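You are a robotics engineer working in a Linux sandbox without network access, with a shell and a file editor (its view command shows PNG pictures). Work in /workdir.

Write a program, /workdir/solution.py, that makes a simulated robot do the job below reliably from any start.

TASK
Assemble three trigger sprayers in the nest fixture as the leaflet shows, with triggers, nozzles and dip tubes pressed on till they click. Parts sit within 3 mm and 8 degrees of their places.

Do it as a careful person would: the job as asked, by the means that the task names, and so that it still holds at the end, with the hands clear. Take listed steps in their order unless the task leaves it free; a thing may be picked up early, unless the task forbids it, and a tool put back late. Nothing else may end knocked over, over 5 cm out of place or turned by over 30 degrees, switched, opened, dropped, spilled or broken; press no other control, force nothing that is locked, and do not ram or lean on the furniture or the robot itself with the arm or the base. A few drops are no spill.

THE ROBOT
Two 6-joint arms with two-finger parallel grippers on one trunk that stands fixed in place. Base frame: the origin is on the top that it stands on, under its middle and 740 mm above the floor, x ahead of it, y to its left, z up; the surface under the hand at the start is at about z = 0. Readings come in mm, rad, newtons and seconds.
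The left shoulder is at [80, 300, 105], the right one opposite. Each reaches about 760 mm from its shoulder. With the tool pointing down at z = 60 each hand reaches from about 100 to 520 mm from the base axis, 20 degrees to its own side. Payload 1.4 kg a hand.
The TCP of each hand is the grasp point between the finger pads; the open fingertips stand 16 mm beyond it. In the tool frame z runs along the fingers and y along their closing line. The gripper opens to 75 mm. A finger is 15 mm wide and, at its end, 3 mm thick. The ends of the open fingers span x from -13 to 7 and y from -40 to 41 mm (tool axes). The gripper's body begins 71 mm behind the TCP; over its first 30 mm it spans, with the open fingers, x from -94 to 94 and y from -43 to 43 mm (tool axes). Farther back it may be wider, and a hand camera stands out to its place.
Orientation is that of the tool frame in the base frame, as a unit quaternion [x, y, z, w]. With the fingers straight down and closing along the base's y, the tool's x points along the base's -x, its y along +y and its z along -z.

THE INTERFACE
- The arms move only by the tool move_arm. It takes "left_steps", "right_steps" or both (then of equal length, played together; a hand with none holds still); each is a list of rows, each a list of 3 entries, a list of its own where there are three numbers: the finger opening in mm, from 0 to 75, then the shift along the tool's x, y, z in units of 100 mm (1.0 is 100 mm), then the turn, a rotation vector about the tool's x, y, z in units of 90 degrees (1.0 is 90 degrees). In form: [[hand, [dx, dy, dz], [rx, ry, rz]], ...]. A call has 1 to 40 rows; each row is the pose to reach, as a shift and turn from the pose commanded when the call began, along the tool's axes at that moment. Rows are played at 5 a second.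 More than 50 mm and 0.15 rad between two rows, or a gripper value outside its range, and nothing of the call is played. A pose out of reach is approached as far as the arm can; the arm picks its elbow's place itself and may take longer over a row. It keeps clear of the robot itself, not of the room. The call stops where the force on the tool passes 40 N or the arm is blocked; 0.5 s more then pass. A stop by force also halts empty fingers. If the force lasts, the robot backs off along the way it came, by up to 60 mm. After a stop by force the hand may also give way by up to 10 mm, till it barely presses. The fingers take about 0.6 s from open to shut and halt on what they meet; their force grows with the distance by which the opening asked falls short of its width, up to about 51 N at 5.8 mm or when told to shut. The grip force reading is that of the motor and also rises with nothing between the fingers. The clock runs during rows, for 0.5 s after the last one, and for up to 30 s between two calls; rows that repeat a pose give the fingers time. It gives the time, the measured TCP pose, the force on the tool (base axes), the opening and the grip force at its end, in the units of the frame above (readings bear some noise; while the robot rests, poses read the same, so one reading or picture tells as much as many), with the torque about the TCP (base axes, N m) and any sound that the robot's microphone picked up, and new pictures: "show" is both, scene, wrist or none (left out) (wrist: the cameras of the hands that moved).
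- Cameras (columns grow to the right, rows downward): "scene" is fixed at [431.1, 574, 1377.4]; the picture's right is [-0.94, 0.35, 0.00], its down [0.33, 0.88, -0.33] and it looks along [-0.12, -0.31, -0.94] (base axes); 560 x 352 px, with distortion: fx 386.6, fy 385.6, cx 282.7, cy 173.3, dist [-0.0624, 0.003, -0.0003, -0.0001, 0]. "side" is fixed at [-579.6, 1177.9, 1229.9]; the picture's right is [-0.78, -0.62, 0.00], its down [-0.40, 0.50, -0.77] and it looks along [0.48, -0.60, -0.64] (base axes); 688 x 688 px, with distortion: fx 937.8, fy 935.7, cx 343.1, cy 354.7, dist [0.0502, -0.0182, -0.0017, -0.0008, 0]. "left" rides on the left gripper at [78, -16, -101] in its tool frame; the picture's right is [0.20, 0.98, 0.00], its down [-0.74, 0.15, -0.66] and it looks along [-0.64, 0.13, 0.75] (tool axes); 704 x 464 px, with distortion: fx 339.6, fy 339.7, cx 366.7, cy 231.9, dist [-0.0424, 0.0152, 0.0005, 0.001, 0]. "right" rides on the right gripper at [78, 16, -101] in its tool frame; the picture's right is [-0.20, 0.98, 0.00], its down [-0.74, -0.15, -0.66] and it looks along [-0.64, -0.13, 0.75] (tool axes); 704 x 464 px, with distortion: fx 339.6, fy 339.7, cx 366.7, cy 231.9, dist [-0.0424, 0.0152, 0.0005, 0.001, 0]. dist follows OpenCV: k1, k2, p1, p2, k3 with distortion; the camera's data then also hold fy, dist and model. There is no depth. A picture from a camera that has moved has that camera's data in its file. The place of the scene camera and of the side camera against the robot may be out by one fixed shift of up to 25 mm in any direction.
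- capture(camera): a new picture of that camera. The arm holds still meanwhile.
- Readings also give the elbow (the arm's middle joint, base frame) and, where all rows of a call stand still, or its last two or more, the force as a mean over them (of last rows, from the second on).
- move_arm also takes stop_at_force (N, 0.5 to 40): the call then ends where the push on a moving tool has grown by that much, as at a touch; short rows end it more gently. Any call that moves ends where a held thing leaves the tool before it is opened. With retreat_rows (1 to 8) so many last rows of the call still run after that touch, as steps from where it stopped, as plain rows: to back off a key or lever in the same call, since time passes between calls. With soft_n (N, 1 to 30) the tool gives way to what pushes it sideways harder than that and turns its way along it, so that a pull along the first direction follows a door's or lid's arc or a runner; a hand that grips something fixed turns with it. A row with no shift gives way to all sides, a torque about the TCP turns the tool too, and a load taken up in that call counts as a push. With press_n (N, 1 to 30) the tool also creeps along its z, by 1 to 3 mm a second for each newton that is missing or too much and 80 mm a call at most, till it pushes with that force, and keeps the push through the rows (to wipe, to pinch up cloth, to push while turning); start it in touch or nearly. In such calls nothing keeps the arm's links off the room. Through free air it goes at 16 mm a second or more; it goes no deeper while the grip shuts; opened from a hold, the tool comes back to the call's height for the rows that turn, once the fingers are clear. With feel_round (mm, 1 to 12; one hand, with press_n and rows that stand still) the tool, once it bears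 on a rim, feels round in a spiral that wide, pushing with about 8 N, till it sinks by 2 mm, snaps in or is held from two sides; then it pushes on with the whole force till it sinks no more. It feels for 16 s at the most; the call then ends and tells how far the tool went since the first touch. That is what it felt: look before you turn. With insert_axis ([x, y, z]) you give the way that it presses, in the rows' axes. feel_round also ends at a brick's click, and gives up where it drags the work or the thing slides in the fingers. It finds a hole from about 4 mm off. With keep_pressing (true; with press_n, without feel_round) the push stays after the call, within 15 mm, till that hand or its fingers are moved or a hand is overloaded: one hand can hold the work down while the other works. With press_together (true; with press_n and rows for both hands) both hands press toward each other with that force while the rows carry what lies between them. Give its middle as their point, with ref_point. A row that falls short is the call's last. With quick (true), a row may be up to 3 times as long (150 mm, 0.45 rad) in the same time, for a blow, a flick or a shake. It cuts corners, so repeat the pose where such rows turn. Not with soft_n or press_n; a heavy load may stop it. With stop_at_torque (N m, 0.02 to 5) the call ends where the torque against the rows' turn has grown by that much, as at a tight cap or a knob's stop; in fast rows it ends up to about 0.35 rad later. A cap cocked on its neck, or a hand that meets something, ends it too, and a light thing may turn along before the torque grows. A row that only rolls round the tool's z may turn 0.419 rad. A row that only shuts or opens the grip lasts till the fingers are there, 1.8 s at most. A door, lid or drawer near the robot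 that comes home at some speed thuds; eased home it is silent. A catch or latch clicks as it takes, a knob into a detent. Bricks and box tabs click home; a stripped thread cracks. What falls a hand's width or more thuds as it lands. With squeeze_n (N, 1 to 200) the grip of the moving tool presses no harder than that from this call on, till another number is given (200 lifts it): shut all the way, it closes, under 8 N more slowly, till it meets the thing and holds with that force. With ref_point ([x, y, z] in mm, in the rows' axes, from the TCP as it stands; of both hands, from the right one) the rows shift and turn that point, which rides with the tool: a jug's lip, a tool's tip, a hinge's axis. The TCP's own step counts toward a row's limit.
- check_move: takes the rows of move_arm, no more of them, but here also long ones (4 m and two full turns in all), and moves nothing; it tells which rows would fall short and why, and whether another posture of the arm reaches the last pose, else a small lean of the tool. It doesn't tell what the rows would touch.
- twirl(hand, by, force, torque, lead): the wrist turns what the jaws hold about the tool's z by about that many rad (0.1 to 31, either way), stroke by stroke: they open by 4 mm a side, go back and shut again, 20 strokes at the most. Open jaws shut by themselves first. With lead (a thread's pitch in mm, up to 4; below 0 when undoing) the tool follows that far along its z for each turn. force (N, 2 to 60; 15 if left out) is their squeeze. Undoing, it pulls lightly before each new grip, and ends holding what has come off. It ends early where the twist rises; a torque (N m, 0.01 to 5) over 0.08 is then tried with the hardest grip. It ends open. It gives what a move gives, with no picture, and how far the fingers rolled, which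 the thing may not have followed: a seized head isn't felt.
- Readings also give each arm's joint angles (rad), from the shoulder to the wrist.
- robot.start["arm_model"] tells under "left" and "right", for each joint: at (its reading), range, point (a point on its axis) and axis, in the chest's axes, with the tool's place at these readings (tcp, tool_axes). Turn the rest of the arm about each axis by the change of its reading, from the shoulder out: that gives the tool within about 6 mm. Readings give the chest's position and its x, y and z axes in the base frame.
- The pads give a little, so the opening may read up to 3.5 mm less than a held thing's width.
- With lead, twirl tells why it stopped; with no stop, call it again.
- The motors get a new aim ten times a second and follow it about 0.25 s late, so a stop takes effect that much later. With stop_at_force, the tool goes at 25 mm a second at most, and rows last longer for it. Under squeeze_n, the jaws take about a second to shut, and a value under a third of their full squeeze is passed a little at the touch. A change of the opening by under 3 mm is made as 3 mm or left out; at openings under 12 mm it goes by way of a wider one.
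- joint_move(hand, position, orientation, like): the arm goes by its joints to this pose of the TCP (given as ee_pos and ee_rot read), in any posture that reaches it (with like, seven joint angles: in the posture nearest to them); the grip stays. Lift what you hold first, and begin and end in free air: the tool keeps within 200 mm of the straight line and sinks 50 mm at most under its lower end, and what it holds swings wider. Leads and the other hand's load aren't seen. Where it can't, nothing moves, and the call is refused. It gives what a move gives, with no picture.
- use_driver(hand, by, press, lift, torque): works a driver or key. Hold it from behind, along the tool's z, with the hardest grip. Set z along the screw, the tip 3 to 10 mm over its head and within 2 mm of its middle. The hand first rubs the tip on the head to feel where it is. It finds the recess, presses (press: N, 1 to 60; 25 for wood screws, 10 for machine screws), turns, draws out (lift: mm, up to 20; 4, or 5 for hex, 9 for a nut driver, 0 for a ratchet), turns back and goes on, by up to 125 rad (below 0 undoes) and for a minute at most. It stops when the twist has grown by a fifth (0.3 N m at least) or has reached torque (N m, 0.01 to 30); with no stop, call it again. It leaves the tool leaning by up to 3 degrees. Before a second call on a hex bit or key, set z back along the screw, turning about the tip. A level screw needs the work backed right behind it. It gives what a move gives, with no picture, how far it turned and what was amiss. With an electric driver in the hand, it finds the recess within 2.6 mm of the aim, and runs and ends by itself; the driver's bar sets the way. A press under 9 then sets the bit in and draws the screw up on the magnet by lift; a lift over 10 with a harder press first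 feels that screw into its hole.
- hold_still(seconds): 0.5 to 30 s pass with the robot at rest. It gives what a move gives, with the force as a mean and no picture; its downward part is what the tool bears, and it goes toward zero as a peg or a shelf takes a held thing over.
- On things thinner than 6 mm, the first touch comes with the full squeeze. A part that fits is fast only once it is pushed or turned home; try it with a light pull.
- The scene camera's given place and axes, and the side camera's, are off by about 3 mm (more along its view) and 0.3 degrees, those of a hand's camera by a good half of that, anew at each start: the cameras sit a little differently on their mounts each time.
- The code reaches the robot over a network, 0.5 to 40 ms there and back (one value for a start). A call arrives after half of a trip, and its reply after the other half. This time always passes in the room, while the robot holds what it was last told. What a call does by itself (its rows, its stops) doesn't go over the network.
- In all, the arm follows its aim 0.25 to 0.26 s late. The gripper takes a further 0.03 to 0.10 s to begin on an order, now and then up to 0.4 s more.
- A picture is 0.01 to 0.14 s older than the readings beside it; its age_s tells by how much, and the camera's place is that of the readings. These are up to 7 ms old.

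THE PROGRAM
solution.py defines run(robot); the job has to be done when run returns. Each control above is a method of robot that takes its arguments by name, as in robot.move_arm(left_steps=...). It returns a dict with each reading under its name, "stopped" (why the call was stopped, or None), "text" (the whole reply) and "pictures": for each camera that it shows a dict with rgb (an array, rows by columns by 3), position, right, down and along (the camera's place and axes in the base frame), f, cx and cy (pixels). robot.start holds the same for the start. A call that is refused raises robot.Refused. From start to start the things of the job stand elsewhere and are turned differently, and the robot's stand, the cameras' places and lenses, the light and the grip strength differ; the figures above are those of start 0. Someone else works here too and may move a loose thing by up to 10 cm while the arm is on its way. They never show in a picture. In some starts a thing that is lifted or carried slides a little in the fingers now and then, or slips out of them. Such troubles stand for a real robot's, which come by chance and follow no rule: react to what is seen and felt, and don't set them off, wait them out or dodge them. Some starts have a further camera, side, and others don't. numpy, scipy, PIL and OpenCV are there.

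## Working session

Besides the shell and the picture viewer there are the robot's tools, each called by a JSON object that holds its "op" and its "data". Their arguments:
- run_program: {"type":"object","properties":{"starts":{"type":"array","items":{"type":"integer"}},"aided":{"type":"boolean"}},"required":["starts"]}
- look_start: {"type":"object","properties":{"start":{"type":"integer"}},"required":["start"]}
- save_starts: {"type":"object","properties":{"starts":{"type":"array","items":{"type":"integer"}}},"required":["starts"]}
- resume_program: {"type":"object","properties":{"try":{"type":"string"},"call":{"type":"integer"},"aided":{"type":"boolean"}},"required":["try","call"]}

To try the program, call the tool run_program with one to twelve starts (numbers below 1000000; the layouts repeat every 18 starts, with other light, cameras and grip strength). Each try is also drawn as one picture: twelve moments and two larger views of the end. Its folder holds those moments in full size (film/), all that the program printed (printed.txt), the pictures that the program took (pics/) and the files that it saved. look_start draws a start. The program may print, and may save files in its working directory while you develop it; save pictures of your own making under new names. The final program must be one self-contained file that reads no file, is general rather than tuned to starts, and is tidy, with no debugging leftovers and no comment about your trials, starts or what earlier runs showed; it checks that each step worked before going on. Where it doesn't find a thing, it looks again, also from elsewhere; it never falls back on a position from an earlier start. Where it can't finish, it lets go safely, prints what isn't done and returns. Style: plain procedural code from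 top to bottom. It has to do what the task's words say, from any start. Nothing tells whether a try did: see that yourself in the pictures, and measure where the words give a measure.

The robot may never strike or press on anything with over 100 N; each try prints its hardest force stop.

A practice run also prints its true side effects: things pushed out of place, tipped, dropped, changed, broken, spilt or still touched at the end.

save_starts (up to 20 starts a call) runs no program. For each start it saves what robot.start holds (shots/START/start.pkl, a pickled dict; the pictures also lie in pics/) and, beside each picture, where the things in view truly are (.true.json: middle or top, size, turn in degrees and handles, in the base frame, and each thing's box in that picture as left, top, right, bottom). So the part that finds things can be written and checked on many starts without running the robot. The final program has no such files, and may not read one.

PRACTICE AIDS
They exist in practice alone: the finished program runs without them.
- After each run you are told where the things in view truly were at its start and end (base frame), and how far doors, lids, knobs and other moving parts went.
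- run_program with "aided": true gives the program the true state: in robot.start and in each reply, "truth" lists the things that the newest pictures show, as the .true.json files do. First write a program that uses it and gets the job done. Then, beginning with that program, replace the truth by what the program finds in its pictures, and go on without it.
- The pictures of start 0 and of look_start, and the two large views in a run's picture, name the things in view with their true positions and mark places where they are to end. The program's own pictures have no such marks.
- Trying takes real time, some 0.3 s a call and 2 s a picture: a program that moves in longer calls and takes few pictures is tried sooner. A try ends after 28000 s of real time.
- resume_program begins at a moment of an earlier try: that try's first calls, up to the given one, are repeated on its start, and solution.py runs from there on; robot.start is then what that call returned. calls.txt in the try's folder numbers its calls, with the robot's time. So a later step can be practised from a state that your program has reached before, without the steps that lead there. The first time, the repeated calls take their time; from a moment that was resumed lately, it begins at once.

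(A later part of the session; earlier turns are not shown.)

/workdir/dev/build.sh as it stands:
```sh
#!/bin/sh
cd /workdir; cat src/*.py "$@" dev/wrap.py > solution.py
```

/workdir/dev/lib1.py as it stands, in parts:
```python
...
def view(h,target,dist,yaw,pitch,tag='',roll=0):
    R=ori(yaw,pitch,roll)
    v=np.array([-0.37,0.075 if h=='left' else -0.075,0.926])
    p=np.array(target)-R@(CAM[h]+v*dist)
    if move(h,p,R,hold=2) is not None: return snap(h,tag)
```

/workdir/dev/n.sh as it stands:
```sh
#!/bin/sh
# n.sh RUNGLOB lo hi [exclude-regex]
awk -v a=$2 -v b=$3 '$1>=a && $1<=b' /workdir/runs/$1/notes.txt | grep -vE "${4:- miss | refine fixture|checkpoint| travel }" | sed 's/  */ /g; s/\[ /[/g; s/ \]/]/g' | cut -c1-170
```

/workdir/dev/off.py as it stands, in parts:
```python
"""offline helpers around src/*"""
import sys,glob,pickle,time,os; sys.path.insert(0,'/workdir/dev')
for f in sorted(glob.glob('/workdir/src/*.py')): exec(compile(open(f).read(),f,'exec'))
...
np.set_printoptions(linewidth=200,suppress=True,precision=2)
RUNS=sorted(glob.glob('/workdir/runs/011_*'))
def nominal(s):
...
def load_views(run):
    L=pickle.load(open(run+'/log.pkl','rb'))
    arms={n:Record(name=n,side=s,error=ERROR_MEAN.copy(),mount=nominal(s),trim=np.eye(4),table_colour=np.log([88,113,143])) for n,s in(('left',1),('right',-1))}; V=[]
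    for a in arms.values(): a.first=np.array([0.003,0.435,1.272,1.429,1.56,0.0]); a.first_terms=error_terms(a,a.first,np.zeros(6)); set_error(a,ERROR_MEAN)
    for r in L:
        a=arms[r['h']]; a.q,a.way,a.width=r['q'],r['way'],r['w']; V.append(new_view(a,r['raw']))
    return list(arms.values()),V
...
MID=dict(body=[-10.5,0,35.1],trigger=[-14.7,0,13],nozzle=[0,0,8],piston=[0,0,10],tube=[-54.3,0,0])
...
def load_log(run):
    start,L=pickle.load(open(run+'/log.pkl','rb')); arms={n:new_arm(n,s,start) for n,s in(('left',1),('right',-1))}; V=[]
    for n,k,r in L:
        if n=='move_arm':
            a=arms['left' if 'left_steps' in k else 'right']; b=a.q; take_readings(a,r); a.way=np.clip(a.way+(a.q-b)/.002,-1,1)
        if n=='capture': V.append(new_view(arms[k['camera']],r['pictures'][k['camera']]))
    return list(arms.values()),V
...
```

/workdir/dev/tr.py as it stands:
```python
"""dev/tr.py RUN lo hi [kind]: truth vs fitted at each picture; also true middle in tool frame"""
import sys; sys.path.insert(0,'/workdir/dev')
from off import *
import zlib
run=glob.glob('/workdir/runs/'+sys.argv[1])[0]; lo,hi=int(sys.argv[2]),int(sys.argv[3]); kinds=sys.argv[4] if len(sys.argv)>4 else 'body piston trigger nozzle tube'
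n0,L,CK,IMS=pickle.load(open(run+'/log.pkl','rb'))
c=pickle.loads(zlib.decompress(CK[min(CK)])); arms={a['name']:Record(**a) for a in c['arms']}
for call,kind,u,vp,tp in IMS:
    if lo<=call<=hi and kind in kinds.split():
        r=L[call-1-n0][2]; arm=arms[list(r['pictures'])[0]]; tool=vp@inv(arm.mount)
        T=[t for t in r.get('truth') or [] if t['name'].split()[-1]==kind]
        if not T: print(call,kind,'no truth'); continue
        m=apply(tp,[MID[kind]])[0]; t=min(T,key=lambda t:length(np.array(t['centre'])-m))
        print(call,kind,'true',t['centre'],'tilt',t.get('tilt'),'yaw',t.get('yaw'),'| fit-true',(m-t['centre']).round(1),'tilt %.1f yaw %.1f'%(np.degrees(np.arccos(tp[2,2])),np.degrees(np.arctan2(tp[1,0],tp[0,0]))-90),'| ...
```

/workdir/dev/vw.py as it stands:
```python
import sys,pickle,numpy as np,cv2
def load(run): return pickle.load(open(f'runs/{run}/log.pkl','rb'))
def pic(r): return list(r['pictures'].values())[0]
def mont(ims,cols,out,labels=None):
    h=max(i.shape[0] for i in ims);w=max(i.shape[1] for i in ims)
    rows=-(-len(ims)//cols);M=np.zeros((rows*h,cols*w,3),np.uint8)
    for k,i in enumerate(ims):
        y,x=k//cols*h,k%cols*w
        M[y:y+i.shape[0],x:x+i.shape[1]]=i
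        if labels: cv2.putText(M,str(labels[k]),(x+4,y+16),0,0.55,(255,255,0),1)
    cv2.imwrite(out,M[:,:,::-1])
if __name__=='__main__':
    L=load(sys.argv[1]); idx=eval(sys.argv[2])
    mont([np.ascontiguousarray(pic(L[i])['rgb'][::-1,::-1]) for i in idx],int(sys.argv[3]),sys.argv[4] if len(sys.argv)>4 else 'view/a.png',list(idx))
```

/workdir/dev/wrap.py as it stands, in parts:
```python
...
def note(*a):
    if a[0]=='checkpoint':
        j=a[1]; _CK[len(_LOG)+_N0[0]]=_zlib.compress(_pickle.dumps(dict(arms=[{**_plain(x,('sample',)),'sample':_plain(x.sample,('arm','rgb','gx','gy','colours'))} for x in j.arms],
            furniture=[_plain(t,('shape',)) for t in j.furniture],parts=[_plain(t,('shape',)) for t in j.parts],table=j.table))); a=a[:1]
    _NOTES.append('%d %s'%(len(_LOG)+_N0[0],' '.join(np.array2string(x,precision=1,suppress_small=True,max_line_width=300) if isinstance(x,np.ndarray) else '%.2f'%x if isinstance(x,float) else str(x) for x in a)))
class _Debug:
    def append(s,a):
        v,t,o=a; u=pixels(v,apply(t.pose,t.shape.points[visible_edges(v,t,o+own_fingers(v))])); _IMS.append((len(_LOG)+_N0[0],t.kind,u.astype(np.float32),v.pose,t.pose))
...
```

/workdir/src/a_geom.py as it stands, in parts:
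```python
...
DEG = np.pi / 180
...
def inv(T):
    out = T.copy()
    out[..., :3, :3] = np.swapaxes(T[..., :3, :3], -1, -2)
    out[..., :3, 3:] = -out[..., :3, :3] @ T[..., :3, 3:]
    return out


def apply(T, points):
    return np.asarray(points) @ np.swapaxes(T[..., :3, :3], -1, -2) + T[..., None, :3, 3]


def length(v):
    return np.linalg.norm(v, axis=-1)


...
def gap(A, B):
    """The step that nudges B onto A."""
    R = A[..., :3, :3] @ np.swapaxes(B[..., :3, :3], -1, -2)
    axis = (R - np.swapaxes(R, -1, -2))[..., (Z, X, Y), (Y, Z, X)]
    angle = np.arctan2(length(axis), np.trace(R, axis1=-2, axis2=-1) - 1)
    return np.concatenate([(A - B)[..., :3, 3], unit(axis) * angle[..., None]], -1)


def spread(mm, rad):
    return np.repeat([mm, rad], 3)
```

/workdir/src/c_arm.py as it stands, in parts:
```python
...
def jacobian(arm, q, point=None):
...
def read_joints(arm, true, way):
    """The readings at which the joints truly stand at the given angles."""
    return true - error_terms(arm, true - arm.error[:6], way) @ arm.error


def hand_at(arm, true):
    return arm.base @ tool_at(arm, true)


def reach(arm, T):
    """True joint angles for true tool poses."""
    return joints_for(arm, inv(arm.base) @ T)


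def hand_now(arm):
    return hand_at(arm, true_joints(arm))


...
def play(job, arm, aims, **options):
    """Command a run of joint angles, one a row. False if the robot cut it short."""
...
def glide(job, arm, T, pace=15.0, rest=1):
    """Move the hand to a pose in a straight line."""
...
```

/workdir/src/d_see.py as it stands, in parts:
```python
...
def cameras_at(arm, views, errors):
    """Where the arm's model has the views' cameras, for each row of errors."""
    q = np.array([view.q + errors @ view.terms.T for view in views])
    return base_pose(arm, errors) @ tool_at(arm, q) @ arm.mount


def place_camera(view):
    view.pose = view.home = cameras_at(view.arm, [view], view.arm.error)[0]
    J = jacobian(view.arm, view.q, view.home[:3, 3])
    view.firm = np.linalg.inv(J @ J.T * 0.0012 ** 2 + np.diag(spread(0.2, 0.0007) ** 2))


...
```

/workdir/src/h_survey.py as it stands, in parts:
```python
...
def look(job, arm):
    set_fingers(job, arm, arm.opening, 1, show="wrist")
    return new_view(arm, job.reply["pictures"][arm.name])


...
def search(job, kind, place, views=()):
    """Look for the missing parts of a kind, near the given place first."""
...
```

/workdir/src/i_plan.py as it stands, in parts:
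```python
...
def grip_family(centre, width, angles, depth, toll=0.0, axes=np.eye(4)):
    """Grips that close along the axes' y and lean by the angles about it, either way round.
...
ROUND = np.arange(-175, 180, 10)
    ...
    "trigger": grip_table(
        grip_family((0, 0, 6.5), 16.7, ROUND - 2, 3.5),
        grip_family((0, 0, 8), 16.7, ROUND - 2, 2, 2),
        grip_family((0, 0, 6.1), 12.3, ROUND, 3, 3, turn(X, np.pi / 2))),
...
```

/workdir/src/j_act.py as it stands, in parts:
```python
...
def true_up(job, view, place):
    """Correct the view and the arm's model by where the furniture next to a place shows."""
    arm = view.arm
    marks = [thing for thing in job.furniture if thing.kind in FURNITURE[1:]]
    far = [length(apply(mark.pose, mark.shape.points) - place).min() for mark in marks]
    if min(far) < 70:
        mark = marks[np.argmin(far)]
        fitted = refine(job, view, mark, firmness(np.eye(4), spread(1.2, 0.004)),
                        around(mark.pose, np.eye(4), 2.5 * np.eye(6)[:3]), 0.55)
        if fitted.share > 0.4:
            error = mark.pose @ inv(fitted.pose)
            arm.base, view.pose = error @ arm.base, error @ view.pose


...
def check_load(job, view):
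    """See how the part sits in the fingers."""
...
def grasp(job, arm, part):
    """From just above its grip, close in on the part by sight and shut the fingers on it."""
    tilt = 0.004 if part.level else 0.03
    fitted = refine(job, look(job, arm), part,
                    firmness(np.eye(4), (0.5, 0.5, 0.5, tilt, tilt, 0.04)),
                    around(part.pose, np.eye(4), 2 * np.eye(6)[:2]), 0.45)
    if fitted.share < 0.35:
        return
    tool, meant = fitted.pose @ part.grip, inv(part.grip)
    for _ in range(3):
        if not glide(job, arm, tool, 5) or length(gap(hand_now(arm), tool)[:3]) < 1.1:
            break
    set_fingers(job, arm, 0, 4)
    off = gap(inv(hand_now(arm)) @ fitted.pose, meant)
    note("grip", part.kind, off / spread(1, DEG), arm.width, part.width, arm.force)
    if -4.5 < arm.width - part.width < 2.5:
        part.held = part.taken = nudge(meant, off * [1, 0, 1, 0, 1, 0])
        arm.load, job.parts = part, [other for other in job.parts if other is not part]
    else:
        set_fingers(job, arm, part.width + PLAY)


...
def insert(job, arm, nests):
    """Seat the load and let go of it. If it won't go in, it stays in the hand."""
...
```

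```bash
cd /workdir && dev/n.sh 017_start21 250 335 " miss |checkpoint| travel |refine (body|trig)" | cut -c1-120; python3 dev/tr.py 017_start21 250 335 trigger | cut -c1-150
```

```text
254 grip trigger [-2.7 2. -1.4 -0.2 -0.2 -0.1] 16.00 16.70 [-0.1 0.6 -0.2]
257 held trigger 0.74 [0.1 -0.2 0. 1.1 0.1 -0.1]
257 refine fixture 0.87 647.32 [0. -0.2 -0.1 0. 0. -0.]
257 body [0.5 0.1 -0.1 -0.4 -0.5 -0.4]
259 held trigger 0.77 [0.2 -0.3 -0.1 1.2 0.1 -0.2]
259 refine fixture 0.86 606.31 [-0.7 -0.6 0.2 0.1 0.1 -0.2]
259 body [0.5 -0. -0.1 -0.5 -0.6 -0.5]
260 in 25.10 [-0.2 -0.4 23.8] [2.4 -0.6 1.2]
261 in 22.00 [-0.6 -0.7 21.] [2.3 -0.8 0.1]
262 in 18.90 [-0.4 -0.7 18.4] [1. -1.7 0.9]
263 in 15.80 [-0.6 -0.5 14.3] [1.8 -2.1 1.7]
264 in 12.70 [-0.3 0.1 10.7] [1.8 -1.9 1.]
265 in 9.60 [-0.3 0. 10.2] [0.9 0.2 1.]
266 in 6.50 [-0.1 -0.2 6.2] [0.8 -0.4 0.5]
267 in 3.40 [-0. -0.1 3.2] [-0.4 0.8 0.3]
268 in 0.30 [-0.1 -0.1 0.7] [-0.3 0.2 0.2]
268 FED trigger (0, 0) 0.71 [-0.3 0.2 0.2]
269 press 5 [0.3 0.4 7.7] [-0.1 -0.5 -1.3 0.1 -0. -0.1] 0
270 press 10 [-0.2 0. 16.] [-0.3 0.3 -1.1 -0. -0. -0.] 0
271 press 15 [-0.7 0.6 21.3] [0.2 -0.2 -0.9 0. 0.1 0.] 0
272 press 20 [-1.1 0.9 25.3] [-1.3 1.1 -2.4 0.2 0.3 -0.] 0
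273 press 25 [0.1 0.9 27.5] [-0.3 0.2 -2.7 0.2 0.3 0.] 0
274 press 30 [-1.8 1.5 30.5] [-0.1 -0. -1.9 0.1 0.2 0.] 0
275 press 35 [-2. 2. 35.3] [-0.2 0. -0.7 0. 0. -0.] 0
276 RETRY
279 held trigger 0.74 [0.1 -0.2 -0. 1. 0. 0.2]
279 refine fixture 0.88 589.10 [-0.7 -0.8 -0.6 0. 0.1 -0.1]
279 body [0.8 -0.8 -0.1 -0.5 -0.6 -0.8]
281 held trigger 0.81 [0.2 -0.3 -0.1 1.1 0.1 0.1]
281 refine fixture 0.87 618.95 [-0.6 -0.7 -0.5 0.1 0.1 -0.1]
281 body [0.9 -0.8 -0.1 -0.5 -0.7 -0.8]
282 in 25.10 [-0.4 0.3 24.2] [3.2 -2.1 0.3]
283 in 22.00 [-0.6 -0.4 21.2] [1.7 -0.8 1.]
284 in 18.90 [-0.3 -0.5 18.6] [1. -1.1 1.3]
285 in 15.80 [-0.5 -0.3 14.6] [2.2 -1.9 0.9]
286 in 12.70 [-0.6 -0.2 12.2] [0.9 -1.2 1.6]
287 in 9.60 [0.7 0. 9.4] [0.4 -0.8 2.3]
288 in 6.50 [0.2 -0.1 6.4] [-0.7 0.1 -0.4]
289 in 3.40 [0.3 -0.1 5.1] [-0.2 0.8 1.3]
290 in 0.30 [0.4 0.2 1.6] [1.8 -0.1 4.3]
290 FED trigger (0, 0) 2.24 [1.8 -0.1 4.3]
291 press 5 [1.3 0.3 10.7] [-0.2 0.2 -1.6 -0.1 -0.2 -0.] 0
292 press 10 [-0.9 1.2 13.8] [0.1 -0. -0.5 0.1 0.1 -0.] 0
293 press 15 [-1.2 2.4 20.6] [-0.3 0.3 -1. 0.1 0.1 0.] 0
294 press 20 [-0.3 1.2 24.4] [-1. 0.6 -1.9 0.2 0.4 -0.] 0
295 press 25 [0.5 0.8 27.1] [-0.7 0.6 -3.2 0.1 0.2 0.] 0
296 press 30 [-0.8 2.1 30.6] [-0.1 -0.1 -1.8 0.2 0.2 -0.] 0
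297 press 35 [0.9 0.4 38.] [-0.2 0.2 -1. -0.1 -0.1 0.] 0
298 RETRY
299 PUT ASIDE
301 held trigger 0.83 [0.2 -0.2 -0.1 0.7 0. 0.2]
302 in 7.00 [-0.7 0.6 6.] [0. -0.5 0.7]
303 in 4.67 [-1.2 1.3 3.4] [-0.6 0.1 -0.4]
304 in 2.33 [-1. 1.1 0.5] [-0.4 0.6 0.9]
305 in 0.00 [-1. 1.2 -1.1] [-0.4 0.2 1.1]
307 PLAN trigger [283. 67.3 4.6] left 3.61 False
309 refine fixture 0.87 612.54 [-0.2 -0.6 -0. -0. 0.1 -0.1]
309 belief 0.78
314 grip trigger [-1.5 -0.2 0.4 0.2 -0.2 -0.3] 15.80 16.70 [0.1 0.6 1.8]
317 held trigger 0.68 [0.3 0.1 0.1 -0.1 -0.2 -0.4]
317 refine fixture 0.87 750.31 [-0. -0.5 -0.3 -0. -0.1 -0.1]
317 body [1. -1.1 -0.1 -1. -1.3 -0.7]
319 held trigger 0.68 [0.3 0.1 0.1 0. -0.2 -0.6]
319 refine fixture 0.88 741.92 [-0.3 -0.8 0. -0.1 -0.1 -0.1]
319 body [1.1 -1.1 -0. -0.9 -1.6 -0.8]
320 in 25.10 [0.2 0.6 24.] [2.9 -1.5 1.6]
321 in 22.00 [-0.2 0.1 21.4] [2.7 -0.9 0.9]
322 in 18.90 [0.3 -0.4 18.4] [2.3 -1.5 0.]
323 in 15.80 [0. -0.4 15.3] [2.7 -1.8 0.3]
324 in 12.70 [-0.1 -0.3 11.6] [1.7 -1.9 1.5]
325 in 9.60 [0.2 -0.4 9.6] [2.2 -1.3 1.1]
326 in 6.50 [-0. -0.2 6.2] [2.5 -1.8 1.]
327 in 3.40 [-0. -0.2 3.4] [1.9 -1.7 1.2]
328 in 0.30 [0.1 0. 0.2] [1.5 -1.1 3.4]
328 FED trigger (0, 0) 0.73 [1.5 -1.1 3.4]
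329 press 5 [2.1 -1.1 8.5] [-0.1 0.1 -1. -0. -0.1 -0.] 0
330 press 10 [1.4 -0.5 13.4] [0.1 -0.1 -0.8 0.1 0.1 0.1] 0
331 REPLY None ['heard: snap']
331 press 15 [-0.6 0.9 15.6] [0.1 0.6 -1.6 0.3 0.1 0.] 1
250 trigger true [348.0, -198.0, 15.0] tilt 33 yaw 158.0 | fit-true [ 0.2 -0.2  1.1] tilt 33.6 yaw -201.5 | in tool [18.1  0.8  4.8] lean 47
257 trigger true [367.0, 66.0, 112.0] tilt 1 yaw -89.0 | fit-true [ 1.3 -0.3 -0.8] tilt 0.6 yaw -89.8 | in tool [11.5  0.4 -0. ] lean 12
259 trigger true [369.0, 66.0, 105.0] tilt 0 yaw -90.0 | fit-true [ 0.4 -0.9 -0.5] tilt 0.7 yaw -90.5 | in tool [10.7  0.9  0.4] lean 13
279 trigger true [369.0, 65.0, 114.0] tilt 0 yaw -90.0 | fit-true [ 0.7 -0.9 -1. ] tilt 0.9 yaw -91.2 | in tool [10.8  1.  -0.1] lean 14
281 trigger true [368.0, 64.0, 104.0] tilt 1 yaw -90.0 | fit-true [ 0.1 -0.3 -0.6] tilt 0.3 yaw -91.1 | in tool [10.4  0.4  0.3] lean 13
301 trigger true [266.0, 81.0, 34.0] tilt 32 yaw -135.0 | fit-true [ 0.7 -1.  -0.1] tilt 32.6 yaw -135.2 | in tool [11.2  0.3  0. ] lean 45
309 trigger true [265.0, 80.0, 7.0] tilt 33 yaw -135.0 | fit-true [0.4 0.6 0.3] tilt 33.6 yaw -135.4 | in tool [11.  -4.3 84.2] lean 16
312 trigger true [265.0, 80.0, 7.0] tilt 33 yaw -135.0 | fit-true [-0.5 -0.1  0.1] tilt 33.6 yaw -135.6 | in tool [16.3  0.4 10.5] lean 36
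317 trigger true [368.0, 66.0, 113.0] tilt 0 yaw -91.0 | fit-true [ 0.6 -0.4 -1. ] tilt 0.9 yaw -91.2 | in tool [13.9  0.4  4.3] lean 3
319 trigger true [370.0, 65.0, 104.0] tilt 1 yaw -91.0 | fit-true [-0.3 -0.5 -0.4] tilt 1.6 yaw -90.9 | in tool [13.   0.5  4.9] lean 4
```

```bash
cd /workdir && cat > dev/slides.py <<'EOF'
"""true middle of the held part in the tool frame at each in-hand picture; prints changes within a hold"""
import sys; sys.path.insert(0,'/workdir/dev')
from off import *
import zlib
for run in sorted(glob.glob('/workdir/runs/'+sys.argv[1])):
    n0,L,CK,IMS=pickle.load(open(run+'/log.pkl','rb'))
    c=pickle.loads(zlib.decompress(CK[min(CK)])); arms={a['name']:Record(**a) for a in c['arms']}
    N=[l.split() for l in open(run+'/notes.txt') if l[0].isdigit()]
    grips=[(int(n[0]),n[2]) for n in N if n[1]=='grip']; held={int(n[0]) for n in N if n[1]=='held'}
    print(run)
    for (g,kind),(g2,_) in zip(grips,grips[1:]+[(1e9,0)]):
        rows=[]
        for call,k,u,vp,tp in IMS:
            if g<call<g2 and call in held and k==kind and (not rows or rows[-1][0]!=call):
                r=L[call-1-n0][2]; arm=arms[list(r['pictures'])[0]]; tool=vp@inv(arm.mount)
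                T=[t for t in r.get('truth') or [] if t['name'].split()[-1]==kind]
                m=apply(tp,[MID[kind]])[0]
                if T: t=min(T,key=lambda t:length(np.array(t['centre'])-m)); rows.append((call,apply(inv(tool),[t['centre']])[0],t['tilt'],(m-t['centre'])@tool[:3,:3]))
        if rows:
            P=np.array([r[1] for r in rows]); E=np.array([r[3] for r in rows])
            if np.ptp(P,axis=0).max()>2 or np.abs(E).max()>2: print(g,kind,*['%d:%s t%s e%.0f'%(r[0],str(r[1].round().astype(int)).replace('  ',' '),r[2],length(r[3])) for r in rows[:8]])
EOF
python3 dev/slides.py '017_*'; grep -h "left the tool" runs/01[3-7]*/notes.txt | cut -c1-60
```

```text
/workdir/runs/017_start20
127 body 130:[5 3 7] t11 e3
170 piston 173:[-2 1 17] t2 e6 175:[-2 0 17] t2 e6 182:[-2 1 17] t2 e6 184:[-2 1 18] t2 e5 191:[-2 0 18] t2 e5 193:[-1 1 18] t1 e6 200:[-2 0 18] t2 e6 202:[-2 0 17] t2 e5
276 piston 279:[ 3 2 19] t1 e3 281:[ 2 1 19] t3 e1
467 trigger 470:[-15  1  4] t89 e5
517 trigger 522:[-16  6 11] t89 e3
/workdir/runs/017_start21
170 piston 173:[-1 -1 19] t2 e2 175:[-2 -1 20] t1 e3
367 nozzle 370:[ 1 -3 11] t2 e3 372:[-1 -1 12] t0 e1
402 nozzle 405:[-3 -4 13] t1 e5 407:[-3 -1 15] t6 e2 423:[-3 -2 14] t8 e3 425:[-4 -1 15] t8 e3 433:[-3 -1 14] t8 e3 435:[-4 -1 14] t8 e4
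/workdir/runs/017_start22
156 piston 159:[ 2 0 20] t3 e1 161:[ 2 0 21] t2 e1 167:[ 2 1 21] t3 e1 169:[ 2 0 20] t2 e2 175:[ 2 0 21] t3 e1 177:[ 1 1 21] t1 e2 183:[ 1 0 21] t2 e1 185:[ 2 0 21] t2 e1
256 piston 259:[ 3 1 21] t0 e2 261:[ 2 1 20] t1 e2 267:[ 2 0 20] t3 e2 269:[ 2 0 20] t2 e1
288 piston 291:[ 1 0 20] t1 e3 293:[ 0 -1 21] t11 e1
372 trigger 375:[9 0 4] t90 e4
398 trigger 401:[-3 -1 -4] t1 e2 403:[-3 -1 -4] t0 e1 423:[-3 -3 -3] t1 e3 425:[-4 -2 -3] t1 e2
833 trigger 836:[15 -3 6] t100 e4
929 tube 932:[ 30  1 -10] t92 e3 934:[ 31  1 -10] t92 e3
53 STOP stopped in row 6 (left hand): the held thing left th
359 STOP stopped in row 7 (left hand): the held thing left t
777 STOP stopped in row 4 (left hand): the held thing left t
```

```bash
cd /workdir && python3 - <<'EOF'
import re
p='src/d_see.py'; s=open(p).read()
s=s.replace("""    view.pose = view.home = cameras_at(view.arm, [view], view.arm.error)[0]
    J = jacobian(view.arm, view.q, view.home[:3, 3])
""","""    arm = view.arm
    view.pose = view.home = hand_at(arm, view.q + view.terms @ arm.error) @ arm.mount
    J = jacobian(arm, view.q, view.home[:3, 3])
""")
open(p,'w').write(s)
p='src/j_act.py'; s=open(p).read()
old=s[s.index("    for _ in range(3):\n        if not glide(job, arm, tool, 5)"):s.index("    if -4.5 < arm.width - part.width < 2.5:")]
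new="""    glide(job, arm, tool, 5)
    before = hand_now(arm)
    for opening, rows in ((part.width + 6.5, 1), (part.width + 3.2, 1), (0, 3)):
        arm.opening = opening
        play(job, arm, [read_joints(arm, reach(arm, tool), arm.way)] * rows)
        note("closing", gap(inv(hand_now(arm)) @ fitted.pose, meant) / spread(1, DEG), arm.width, arm.force)
    off = 0.5 * gap(inv(hand_now(arm)) @ fitted.pose, meant)
    note("grip", part.kind, off / spread(1, DEG), arm.width, part.width, arm.force)
"""
s=s.replace(old,new)
s=s.replace("""        arm.load, job.parts = part, [other for other in job.parts if other is not part]
""","""        arm.load, job.parts = part, [other for other in job.parts if other is not part]
        check_load(job, look(job, arm))
""")
open(p,'w').write(s)
p='src/i_plan.py'; s=open(p).read()
s=s.replace("""        grip_family((0, 0, 6.5), 16.7, ROUND - 2, 3.5),
""","""        grip_family((0, 0, 7), 16.7, ROUND - 2, 3),
""")
open(p,'w').write(s)
EOF
dev/build.sh
```

```text
(no output)
```

{"op": "run_program", "data": {"starts": [20,21,22], "aided": true}}

```text
start 20: the program ran to its end; ended at 1517 s after 1072 calls; force stops 0; side effects: none; picture: runs/018_start20/film.png
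truly, at the start (base frame, mm): sprayer body middle [166.0, 508.0, 35.0], turned -42.0 degrees; pump piston middle [465.0, -107.0, 10.0], turned 174.0 degrees; sprayer body middle [230.0, 282.0, 35.0], turned 20.0 degrees; sprayer body middle [306.0, 611.0, 35.0], turned 151.0 degrees; blue trigger middle [534.0, -183.0, 7.0], turned 23.0 degrees; blue nozzle middle [254.0, -221.0, 8.0], turned -73.0 degrees; dip tube middle [285.0, 484.0, 20.0], turned -90.0 degrees; blue trigger middle [496.0, 113.0, 7.0], turned 23.0 degrees; blue nozzle middle [315.0, -113.0, 16.0], turned -35.0 degrees; dip tube middle [285.0, 436.0, 20.0], turned -90.0 degrees; blue trigger middle [93.0, -134.0, 7.0], turned -107.0 degrees; blue nozzle middle [281.0, -158.0, 16.0], turned 136.0 degrees; dip tube middle [285.0, 388.0, 20.0], turned -90.0 degrees; leaflet middle [645.0, 150.0, 133.0], turned -94.0 degrees
truly, at the end (base frame, mm): sprayer body middle [421.0, 285.0, 51.0], turned -90.0 degrees; pump piston middle [417.0, 115.0, 61.0], turned -99.0 degrees; sprayer body middle [422.0, 201.0, 55.0], turned -90.0 degrees; sprayer body middle [422.0, 115.0, 51.0], turned -90.0 degrees; blue trigger middle [423.0, 201.0, 81.0], turned -90.0 degrees; blue nozzle middle [254.0, -221.0, 8.0], turned -73.0 degrees; dip tube middle [139.0, 70.0, 5.0], turned -158.0 degrees; blue trigger middle [496.0, 113.0, 7.0], turned 23.0 degrees; blue nozzle middle [434.0, 285.0, 84.0], turned -1.0 degrees; dip tube middle [221.0, 149.0, 4.0], turned -136.0 degrees; blue trigger middle [419.0, 285.0, 76.0], turned -90.0 degrees; blue nozzle middle [439.0, 201.0, 87.0], turned 179.0 degrees; dip tube middle [343.0, 285.0, 45.0], turned -90.0 degrees
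Not done: the sprayer in nest 1 lacks its trigger, nozzle, tube.
Not done: the sprayer in nest 2 lacks its tube.
calls 1072 pics 239 cpu 81 FAILED:241 RETRY:458,475,503,512,518,524,530,537,543,550 PUT ASIDE:476,551 MAKE ROOM:559,578,597,616,635,654,673,692,711,730,749,768,787,806,825,844,863,882,901,920,939,958,977,996,1014,1033,1052 out of reach:241 STOP:457,474

start 21: the program ran to its end; ended at 870 s after 585 calls; force stops 0; side effects: none; picture: runs/018_start21/film.png
truly, at the start (base frame, mm): sprayer body middle [124.0, 488.0, 35.0], turned -101.0 degrees; pump piston middle [298.0, -135.0, 18.0], turned 49.0 degrees; sprayer body middle [186.0, 158.0, 32.0], turned -72.0 degrees; pump piston middle [122.0, -103.0, 10.0], turned -11.0 degrees; sprayer body middle [294.0, 78.0, 35.0], turned 132.0 degrees; pump piston middle [270.0, 203.0, 10.0], turned -162.0 degrees; blue trigger middle [349.0, -198.0, 15.0], turned 154.0 degrees; blue nozzle middle [64.0, 56.0, 8.0], turned -105.0 degrees; dip tube middle [235.0, 434.0, 20.0], turned -90.0 degrees; blue trigger middle [141.0, -8.0, 7.0], turned 102.0 degrees; blue nozzle middle [259.0, -139.0, 16.0], turned 90.0 degrees; dip tube middle [235.0, 386.0, 20.0], turned -90.0 degrees; blue trigger middle [312.0, -71.0, 15.0], turned -178.0 degrees; blue nozzle middle [217.0, 37.0, 8.0], turned -54.0 degrees; dip tube middle [235.0, 338.0, 20.0], turned -90.0 degrees; leaflet middle [568.0, 174.0, 133.0], turned -81.0 degrees
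truly, at the end (base frame, mm): sprayer body middle [371.0, 235.0, 51.0], turned -90.0 degrees; pump piston middle [366.0, 65.0, 61.0], turned 3.0 degrees; sprayer body middle [371.0, 65.0, 51.0], turned -90.0 degrees; pump piston middle [367.0, 235.0, 61.0], turned 68.0 degrees; sprayer body middle [371.0, 150.0, 51.0], turned -90.0 degrees; pump piston middle [367.0, 150.0, 61.0], turned -150.0 degrees; blue trigger middle [369.0, 65.0, 76.0], turned -90.0 degrees; blue nozzle middle [385.0, 150.0, 84.0], turned 180.0 degrees; dip tube middle [294.0, 150.0, 45.0], turned -90.0 degrees; blue trigger middle [370.0, 150.0, 76.0], turned -90.0 degrees; blue nozzle middle [384.0, 65.0, 84.0], turned 180.0 degrees; dip tube middle [294.0, 235.0, 45.0], turned -90.0 degrees; blue trigger middle [370.0, 235.0, 76.0], turned -90.0 degrees; blue nozzle middle [385.0, 235.0, 84.0], turned -1.0 degrees; dip tube middle [293.0, 65.0, 45.0], turned -90.0 degrees
calls 585 pics 132 cpu 41 FAILED:362,366 RETRY:192,414,422,471,488,565 SLID:186,197 PUT ASIDE:489 out of reach:362,366,490 STOP:438,470,487

start 22: the program ran to its end; ended at 1251 s after 843 calls; force stops 0; side effects: none; picture: runs/018_start22/film.png
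truly, at the start (base frame, mm): sprayer body middle [193.0, 194.0, 35.0], turned 82.0 degrees; pump piston middle [403.0, -111.0, 10.0], turned -17.0 degrees; sprayer body middle [580.0, 448.0, 35.0], turned -163.0 degrees; pump piston middle [294.0, 147.0, 10.0], turned 35.0 degrees; sprayer body middle [269.0, 568.0, 35.0], turned -120.0 degrees; pump piston middle [150.0, 16.0, 10.0], turned 165.0 degrees; blue trigger middle [233.0, -252.0, 8.0], turned 154.0 degrees; blue nozzle middle [240.0, 115.0, 8.0], turned -79.0 degrees; dip tube middle [235.0, 434.0, 20.0], turned -90.0 degrees; blue trigger middle [102.0, 40.0, 7.0], turned 89.0 degrees; blue nozzle middle [107.0, -72.0, 8.0], turned 61.0 degrees; dip tube middle [235.0, 386.0, 20.0], turned -90.0 degrees; blue trigger middle [280.0, -138.0, 19.0], turned 139.0 degrees; blue nozzle middle [438.0, -28.0, 8.0], turned 18.0 degrees; dip tube middle [235.0, 338.0, 20.0], turned -90.0 degrees; leaflet middle [586.0, 47.0, 133.0], turned -92.0 degrees
truly, at the end (base frame, mm): sprayer body middle [371.0, 65.0, 51.0], turned -90.0 degrees; pump piston middle [367.0, 149.0, 61.0], turned 36.0 degrees; sprayer body middle [372.0, 149.0, 51.0], turned -90.0 degrees; pump piston middle [366.0, 64.0, 61.0], turned 71.0 degrees; sprayer body middle [372.0, 235.0, 51.0], turned -90.0 degrees; pump piston middle [367.0, 235.0, 61.0], turned -132.0 degrees; blue trigger middle [141.0, 63.0, 8.0], turned -46.0 degrees; blue nozzle middle [385.0, 149.0, 84.0], turned -1.0 degrees; dip tube middle [290.0, 65.0, 43.0], turned -91.0 degrees; blue trigger middle [369.0, 65.0, 76.0], turned -90.0 degrees; blue nozzle middle [384.0, 65.0, 84.0], turned 179.0 degrees; dip tube middle [294.0, 149.0, 45.0], turned -90.0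 degrees; blue trigger middle [370.0, 150.0, 76.0], turned -90.0 degrees; blue nozzle middle [438.0, -28.0, 8.0], turned 18.0 degrees; dip tube middle [235.0, 338.0, 20.0], turned -90.0 degrees
Not done: the sprayer in nest 3 lacks its trigger, nozzle, tube.
calls 843 pics 193 cpu 96 FORGET:298,320,343 FAILED:294,400 RETRY:795 SLID:175 PUT ASIDE:175 out of reach:400,401
```

```bash
cd /workdir && python3 - <<'EOF'
import re,glob,numpy as np
np.set_printoptions(precision=2,suppress=True,linewidth=200)
def vec(l): return np.array(re.search(r'\[(.*?)\]',l).group(1).split(),float)
for run in sorted(glob.glob('runs/018_*')):
    N=[l for l in open(run+'/notes.txt') if re.match(r'\d+ (closing|grip|held)',l)]
    D={}
    for i,l in enumerate(N):
        if ' grip ' in l and i+1<len(N) and ' held ' in N[i+1]:
            k=l.split()[2]; c=[vec(N[i-3+j])[[0,2]] for j in range(3)]; vis=(vec(l)+vec(N[i+1]))[[0,2]]
            D.setdefault(k,[]).append([*np.ravel(c),*vis,float(N[i+1].split()[3])])
    print(run)
    for k,d in D.items(): d=np.array(d); print(' ',k,len(d),'mean',d.mean(0),'sd',d.std(0))
EOF
python3 dev/slides.py '018_*'
```

```text
runs/018_start20
  body 4 mean [-0.12 -0.2   0.1  -0.05  0.22 -0.05  0.12  0.    0.64] sd [0.31 0.92 0.41 0.76 0.38 0.76 0.22 0.56 0.03]
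  piston 4 mean [-0.2  -0.35  0.23 -0.18  0.32 -0.13 -0.05 -0.12  0.7 ] sd [0.34 0.41 0.93 0.79 0.94 0.78 1.13 0.74 0.05]
  trigger 4 mean [ 0.4  -0.08  0.1  -0.25  0.2  -0.22 -0.62 -0.65  0.77] sd [0.83 0.95 0.95 0.65 1.01 0.94 0.94 0.94 0.02]
  nozzle 2 mean [ 0.15 -0.85 -0.15 -1.    1.85  0.    0.5  -0.85  0.82] sd [1.05 0.05 0.95 0.3  0.95 0.8  0.5  0.15 0.02]
  tube 30 mean [-1.56  0.34 -1.43  0.21 -1.01  0.06 -0.31 -0.18  0.58] sd [0.86 0.5  0.87 0.51 0.71 0.53 1.03 0.77 0.05]
runs/018_start21
  body 3 mean [-0.3  -0.47 -0.33 -0.43 -0.3  -0.43 -0.03 -0.5   0.63] sd [0.24 0.17 0.21 0.19 0.24 0.12 0.26 0.29 0.01]
  piston 3 mean [-0.83 -0.33 -0.57 -0.33 -0.57 -0.3  -0.73 -0.27  0.65] sd [0.12 0.31 0.34 0.31 0.21 0.28 0.31 0.17 0.02]
  trigger 3 mean [-1.   -0.33 -0.6  -0.33 -0.2  -0.23 -1.23 -0.3   0.72] sd [0.22 0.26 1.13 0.66 0.83 0.52 1.59 0.71 0.07]
  nozzle 3 mean [-0.13 -0.2  -0.03 -0.27  0.03 -0.2   0.07 -0.23  0.78] sd [0.62 0.08 0.46 0.05 0.48 0.   0.4  0.41 0.1 ]
  tube 5 mean [-0.92 -0.34 -0.54 -0.34 -0.08 -0.42 -0.4  -0.8   0.62] sd [0.82 0.59 0.9  0.51 0.88 0.46 0.41 0.25 0.03]
runs/018_start22
  body 5 mean [0.38 0.1  0.68 0.2  0.52 0.08 0.5  0.12 0.6 ] sd [0.79 0.49 1.62 0.52 1.39 0.42 1.27 0.57 0.03]
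  piston 4 mean [ 0.6   0.2  -0.05 -0.02  0.57  0.2  -0.35  0.15  0.58] sd [1.07 0.51 0.38 0.33 0.74 0.41 0.7  0.4  0.02]
  trigger 22 mean [1.28 0.94 1.34 0.95 1.4  0.99 1.3  0.62 0.76] sd [1.42 0.68 1.45 0.74 1.46 0.75 1.16 0.83 0.09]
  nozzle 2 mean [0.4  0.15 0.45 0.2  0.3  0.15 0.25 0.   0.81] sd [0.   0.15 0.15 0.1  0.1  0.05 0.05 0.1  0.  ]
  tube 2 mean [-0.7   0.35 -0.2   0.2  -0.05  0.25 -0.9   0.6   0.56] sd [0.4  0.65 0.7  0.2  0.25 0.15 1.   0.3  0.03]
/workdir/runs/018_start20
105 body 106:[-6 0 2] t0 e2 110:[-7 -2 2] t1 e2
125 body 126:[4 2 2] t0 e3 129:[3 2 0] t1 e3 131:[ 4 -1 1] t1 e1
176 piston 177:[ 4 1 20] t0 e2 180:[ 2 1 19] t1 e1 182:[ 2 0 19] t1 e1
252 trigger 253:[-17  2 17] t33 e3 256:[-16  0 17] t33 e2
305 trigger 306:[-17 -1 22] t31 e4 309:[-14 -2 23] t32 e4
357 nozzle 358:[ 0 2 11] t1 e2 361:[-1 1 10] t3 e2 363:[ 0 -1 10] t3 e1
384 nozzle 385:[ 1 3 11] t0 e3 388:[ 0 1 10] t3 e2 390:[ 1 0 10] t2 e1
411 tube 412:[ 31 -1 -10] t90 e3 415:[ 31  1 -10] t93 e2 417:[30 1 -9] t91 e2
440 tube 441:[ 33 -2 -10] t90 e1 444:[ 33  1 -10] t91 e1 446:[ 33  0 -10] t92 e1 461:[ 32  0 -10] t94 e1 463:[ 33 -1 -10] t93 e1 478:[ 32  1 -10] t92 e1
493 tube 494:[31 0 -9] t93 e1 497:[ 30  0 -10] t93 e1 499:[31 0 -9] t93 e0 506:[29 0 -9] t94 e2 508:[ 31  0 -10] t94 e0 515:[31 0 -9] t94 e1 517:[ 30  0 -10] t94 e0 521:[30 1 -9] t94 e1
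587 tube 588:[ 31  2 -11] t92 e2 591:[ 31  1 -10] t92 e2
701 tube 702:[31 0 -9] t93 e3 705:[30 1 -9] t93 e1
796 tube 797:[ 30  1 -10] t93 e1 800:[31 0 -9] t92 e3
815 tube 816:[ 31  1 -10] t93 e2 819:[30 0 -8] t93 e1
891 tube 892:[ 31  1 -10] t93 e3 895:[ 31  0 -10] t92 e1
1061 tube 1062:[30 0 -9] t93 e2 1065:[30 1 -9] t93 e2
/workdir/runs/018_start21
182 piston 183:[ 1 -1 21] t2 e2 186:[ 0 0 20] t0 e2 188:[ 1 0 22] t2 e3 195:[ 1 0 19] t4 e3 197:[ 1 0 20] t2 e3
217 trigger 218:[13 -1 5] t33 e3 221:[13 1 3] t1 e2 223:[13 0 4] t1 e2
249 trigger 250:[16 2 9] t33 e2 253:[15 1 10] t1 e2 255:[16 0 10] t1 e1
281 trigger 282:[12 2 2] t33 e2 285:[12 0 3] t1 e1 287:[11 1 4] t0 e2
313 nozzle 314:[ 1 0 11] t0 e1 317:[ 0 1 10] t4 e2 319:[ 0 -1 12] t3 e1
340 nozzle 341:[ 0 -2 14] t0 e3 344:[ 0 -3 11] t2 e3 346:[-2 1 14] t1 e2
377 nozzle 378:[-1 2 13] t0 e3 381:[-4 -2 12] t10 e5 383:[-2 -2 12] t1 e3
405 tube 406:[ 32  0 -10] t90 e1 409:[ 31  0 -10] t92 e3 411:[ 32  1 -11] t91 e1 417:[ 31  0 -11] t91 e0 419:[ 31  0 -10] t90 e3 425:[ 30  1 -11] t91 e1 427:[ 32  0 -10] t90 e1
/workdir/runs/018_start22
53 body 54:[ 2 -2 1] t0 e3 57:[4 1 2] t4 e1 59:[4 0 3] t1 e1
79 body 80:[-6 2 3] t0 e2 83:[-5 2 2] t0 e3
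99 body 100:[ 3 -2 0] t0 e2 103:[2 0 2] t4 e2 105:[3 0 2] t2 e1
126 body 127:[-3 0 4] t0 e3 130:[0 1 5] t1 e1
145 body 146:[ 6 -1 1] t0 e2 149:[4 2 2] t0 e2 151:[3 0 2] t1 e1
171 piston 172:[ 4 0 20] t0 e1 175:[ 2 1 20] t1 e1 177:[ 5 0 20] t10 e2
242 piston 243:[ 3 0 20] t1 e2 246:[ 1 2 20] t1 e2 248:[ 0 -1 20] t4 e2
308 trigger 309:[-17 -2  8] t89 e5 312:[-16 -4  7] t85 e4
330 trigger 331:[12 6 1] t90 e1 334:[9 5 1] t89 e3
352 trigger 353:[ 1 2 -3] t90 e2 356:[ 1 0 -4] t2 e1 358:[ 2 1 -2] t1 e2
385 trigger 386:[-14 -7 11] t89 e1 389:[-15 -5 13] t89 e2
410 trigger 411:[19 8 12] t89 e3 414:[18 8 11] t89 e2
429 trigger 430:[18 8 12] t91 e2 433:[17 9 12] t90 e2
467 trigger 468:[19 8 12] t90 e2 471:[18 8 12] t90 e2
524 trigger 525:[18 8 12] t90 e2 528:[17 8 11] t90 e2
619 trigger 620:[19 8 12] t90 e2 623:[18 7 12] t90 e2
638 trigger 639:[19 8 13] t90 e2 642:[18 8 13] t90 e2
733 nozzle 734:[ 2 0 11] t0 e2 737:[-1 0 11] t2 e1 739:[-1 1 12] t2 e1
759 nozzle 760:[ 1 0 12] t0 e1 763:[-1 2 11] t2 e2 765:[ 0 0 12] t1 e1
786 tube 787:[30 1 -9] t90 e1 790:[30 1 -9] t92 e3 792:[30 1 -9] t91 e1 798:[30 2 -9] t90 e4 800:[29 0 -9] t91 e3
```

```bash
cd /workdir && dev/n.sh 018_start20 150 560 " miss |checkpoint| travel |refine|closing| in |belief|press|held|grip" | cut -c1-110
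```

```text
155 body [0.3 0.5 -0.2 -0. -0.2 0.]
157 body [0.2 -0. -0.2 -0.4 -0.1 -0.5]
163 FED piston (0, 0) 2.71 [-3.6 -0.1 4.]
167 body [-0.1 -0.1 -0.3 -0.7 0.6 -0.5]
167 result piston 0.66 [0. -0. -0.4 0.4 -0.1 0.]
167 PLAN piston [181.2 150.2 0.4] left 2.39 False
180 body [0.2 0.4 -0.2 0.3 -0.2 -0.]
182 body [0. 0.6 -0.2 0.6 0.1 0.2]
188 FED piston (0, 0) 3.66 [1.3 -0.7 5.]
192 body [-0.3 -0.3 -0.3 -0.7 0.7 -0.5]
192 result piston 0.63 [0.1 -0.3 -0.2 0.9 -0.1 0.]
192 PLAN piston [465.8 -107. 0.1] right 14.33 True
212 PLAN piston [279. 108.2 0.] left 2.30 False
226 body [0.4 -0.3 -0.3 -0.2 -0. -0.2]
228 body [0.2 0.1 -0.4 0.2 0.2 -0.1]
234 FED piston (0, 0) 2.77 [0.1 -0.2 0.1]
238 body [0.4 -0.4 -0.6 -0.7 0.8 -0.9]
238 result piston 0.72 [0. -0.1 -0.7 0.2 0.2 0.1]
238 PLAN trigger [111.4 -139.4 4.8] left 9.07 False
241 REPLY None ["left hand out of reach, approached as far as the arm can: row 2 (row 2: the arm would meet th
241 FAILED PICK False
242 PLAN trigger [111.4 -140. 4.8] right 20.06 True
262 PLAN trigger [140.3 -69. 4.6] left 7.19 False
276 body [0.7 0.6 -0.3 -0.2 -0.6 0.2]
278 body [1.1 -0. -0.3 -0.8 -1.2 -0.4]
287 FED trigger (0, 0) 1.87 [2.3 0.4 3.1]
290 REPLY None ['heard: snap']
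295 body [1.3 -1.3 0.1 -1.2 -1.7 -0.9]
295 result trigger 0.66 [-0. -0.1 1.2 1.4 -1.6 0.4]
295 PLAN trigger [526.5 -165. 4.7] right 23.35 True
315 PLAN trigger [139.6 -71.2 4.6] left 7.66 False
329 body [-0.2 -0.8 -0.3 -1.4 0.3 -0.7]
331 body [0.7 -0.6 -0.3 -1.1 -0.8 -0.6]
340 FED trigger (0, 0) 1.26 [3. -0.8 4.4]
343 REPLY None ['heard: snap']
348 body [0.9 -1.2 0.6 -0.7 -1.4 -0.8]
348 result trigger 0.74 [0. 0.2 -0.1 0.6 0.5 0.8]
348 PLAN trigger [488.7 130.8 4.6] left inf True
348 PLAN nozzle [314.6 -112.9 8.2] left 2.62 False
361 body [1.2 -0.9 0.3 -0.4 -1.7 -0.8]
363 body [1. -1.1 0.5 -0.7 -1.6 -1.]
368 FED nozzle (0, 0) 1.34 [1.4 -0.1 3.8]
370 REPLY None ['heard: snap']
375 body [0.8 -1.5 0.6 -1.6 -1.8 -0.6]
375 result nozzle 0.68 [-0. -0.5 0.4 1.7 1.8 0.1]
375 PLAN nozzle [281. -158.2 8.2] left 4.33 False
388 body [0.5 -1.1 0.7 -0.5 -1.4 -0.8]
390 body [0.3 -1.2 0.9 -0.6 -1.5 -0.7]
395 FED nozzle (0, 0) 0.62 [0.4 -0.5 1.5]
397 REPLY None ['heard: snap']
402 body [0.3 -1.1 1.2 -0.6 -1.2 -0.7]
402 result nozzle 0.71 [-0. 0. -0.4 0.6 2. -0.2]
402 PLAN tube [338.8 387.2 20.4] left 6.32 False
415 body [0.9 -1.6 0.8 -1.6 -0.5 -0.3]
417 body [-0.4 -1.7 0.6 -1.5 -0.1 -0.2]
421 FED tube (0, 0) -0.19 [-2.7 0. -0.8]
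426 REPLY None ['heard: snap']
431 body [-0.5 -1.4 -0.1 -1.4 0.2 -0.6]
431 result tube 0.74 [-0. -0.1 -0. -0. 0.3 0.8]
431 PLAN tube [338.8 435.2 20.5] left 6.60 False
444 body [-0. -0.6 1.1 -1. -1.9 1.5]
446 body [0.8 -0.2 1.2 -0.8 -2.2 2.3]
450 FED tube (0, 0) -0.49 [-1.7 1. 0.]
458 REPLY None ['stops so far: 1']
458 RETRY
459 REPLY None ['stops so far: 1']
460 REPLY None ['stops so far: 1']
461 REPLY None ['stops so far: 1']
461 body [1. -1.3 1.2 -0.7 -2. 0.1]
462 REPLY None ['stops so far: 1']
463 REPLY None ['stops so far: 1']
463 body [1.2 -1.2 1.2 -0.6 -2.5 -0.9]
464 REPLY None ['stops so far: 1']
465 REPLY None ['stops so far: 1']
466 REPLY None ['stops so far: 1']
467 REPLY None ['stops so far: 1']
467 FED tube (0, 0) -0.27 [-3.8 0.8 0.7]
468 REPLY None ['stops so far: 1']
469 REPLY None ['stops so far: 1']
470 REPLY None ['stops so far: 1']
471 REPLY None ['stops so far: 1']
472 REPLY None ['stops so far: 1']
473 REPLY None ['stops so far: 1']
475 REPLY None ['stops so far: 2']
475 RETRY
476 REPLY None ['stops so far: 2']
476 PUT ASIDE
477 REPLY None ['stops so far: 2']
478 REPLY None ['stops so far: 2']
479 REPLY None ['stops so far: 2']
480 REPLY None ['stops so far: 2']
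481 REPLY None ['stops so far: 2']
482 REPLY None ['stops so far: 2']
483 REPLY None ['stops so far: 2']
484 REPLY None ['stops so far: 2']
484 PLAN tube [259.2 112.9 6.9] left 4.57 False
485 REPLY None ['stops so far: 2']
486 REPLY None ['stops so far: 2']
487 REPLY None ['stops so far: 2']
488 REPLY None ['stops so far: 2']
489 REPLY None ['stops so far: 2']
490 REPLY None ['stops so far: 2']
491 REPLY None ['stops so far: 2']
492 REPLY None ['stops so far: 2']
493 REPLY None ['stops so far: 2']
494 REPLY None ['stops so far: 2']
495 REPLY None ['stops so far: 2']
496 REPLY None ['stops so far: 2']
497 REPLY None ['stops so far: 2']
497 body [3. -0.7 1.2 -0.3 -2.9 -1.5]
498 REPLY None ['stops so far: 2']
499 REPLY None ['stops so far: 2']
499 body [5.9 -0.8 1.3 -0.4 -3.4 -1.3]
500 REPLY None ['stops so far: 2']
501 REPLY None ['stops so far: 2']
502 REPLY None ['stops so far: 2']
503 REPLY None ['stops so far: 2']
503 FED tube (0, 0) 9.67 [-4.4 -0.1 0.6]
503 RETRY
504 REPLY None ['stops so far: 2']
505 REPLY None ['stops so far: 2']
506 REPLY None ['stops so far: 2']
506 body [8.2 -0.5 1.3 -0.4 -3.7 0.2]
507 REPLY None ['stops so far: 2']
508 REPLY None ['stops so far: 2']
508 body [8.4 -0.1 1.3 -0.4 -3.7 0.7]
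509 REPLY None ['stops so far: 2']
510 REPLY None ['stops so far: 2']
511 REPLY None ['stops so far: 2']
512 REPLY None ['stops so far: 2']
512 FED tube (0, 0) 11.52 [-8. 0.6 0.7]
512 RETRY
513 REPLY None ['stops so far: 2']
514 REPLY None ['stops so far: 2']
515 REPLY None ['stops so far: 2']
515 body [8.8 0. 1.4 -0.7 -3.7 0.4]
516 REPLY None ['stops so far: 2']
517 REPLY None ['stops so far: 2']
517 body [9.9 -0.3 1.4 -1.1 -4. 0.8]
518 REPLY None ['stops so far: 2']
518 FED tube (1.4, 0) 14.03 [-10.4 0.2 8.7]
518 RETRY
519 REPLY None ['stops so far: 2']
520 REPLY None ['stops so far: 2']
521 REPLY None ['stops so far: 2']
521 body [8.4 -0.1 1.5 -1.1 -4. 1.]
522 REPLY None ['stops so far: 2']
523 REPLY None ['stops so far: 2']
523 body [10.4 -0.3 1.6 -0.9 -4.3 0.7]
524 REPLY None ['stops so far: 2']
524 FED tube (-1.4, 0) 14.61 [-12.9 1.2 12.8]
524 RETRY
525 REPLY None ['stops so far: 2']
526 REPLY None ['stops so far: 2']
527 REPLY None ['stops so far: 2']
527 body [10.4 -0.4 1.6 -1.1 -4.3 0.7]
528 REPLY None ['stops so far: 2']
529 REPLY None ['stops so far: 2']
529 body [10.4 -0.8 1.5 -1.3 -4.3 1.1]
530 REPLY None ['stops so far: 2']
530 FED tube (0, 1.3) 13.10 [-14.3 2.1 15.]
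530 RETRY
531 REPLY None ['stops so far: 2']
532 REPLY None ['stops so far: 2']
533 REPLY None ['stops so far: 2']
533 body [9.8 -0.8 1.5 -1.1 -4.1 0.9]
534 REPLY None ['stops so far: 2']
535 REPLY None ['stops so far: 2']
535 body [7.7 -0.4 1.6 -0.7 -3.8 1.1]
536 REPLY None ['stops so far: 2']
537 REPLY None ['stops so far: 2']
537 FED tube (0, -1.3) 11.88 [-9.5 0.1 8.4]
537 RETRY
538 REPLY None ['stops so far: 2']
539 REPLY None ['stops so far: 2']
540 REPLY None ['stops so far: 2']
540 body [7.7 -0.7 1.6 -1. -3.7 0.4]
541 REPLY None ['stops so far: 2']
542 REPLY None ['stops so far: 2']
542 body [7.7 -0.8 1.7 -0.5 -3.8 0.3]
543 REPLY None ['stops so far: 2']
543 FED tube (2.7, 0) 12.87 [-10.3 1.5 10.3]
543 RETRY
544 REPLY None ['stops so far: 2']
545 REPLY None ['stops so far: 2']
546 REPLY None ['stops so far: 2']
546 body [7.7 -0.8 1.7 -0.5 -3.8 0.3]
547 REPLY None ['stops so far: 2']
548 REPLY None ['stops so far: 2']
548 body [7.5 1.6 1.6 -0.5 -4.2 0.7]
549 REPLY None ['stops so far: 2']
550 REPLY None ['stops so far: 2']
550 FED tube (-2.7, 0) 8.75 [-7.9 1.4 6.2]
550 RETRY
551 REPLY None ['stops so far: 2']
551 PUT ASIDE
552 REPLY None ['stops so far: 2']
553 REPLY None ['stops so far: 2']
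554 REPLY None ['stops so far: 2']
555 REPLY None ['stops so far: 2']
556 REPLY None ['stops so far: 2']
557 REPLY None ['stops so far: 2']
558 REPLY None ['stops so far: 2']
559 REPLY None ['stops so far: 2']
559 PLAN tube [338.9 483.3 20.4] left inf False
559 MAKE ROOM tube [338.9 483.3 20.4]
560 REPLY None ['stops so far: 2']
```

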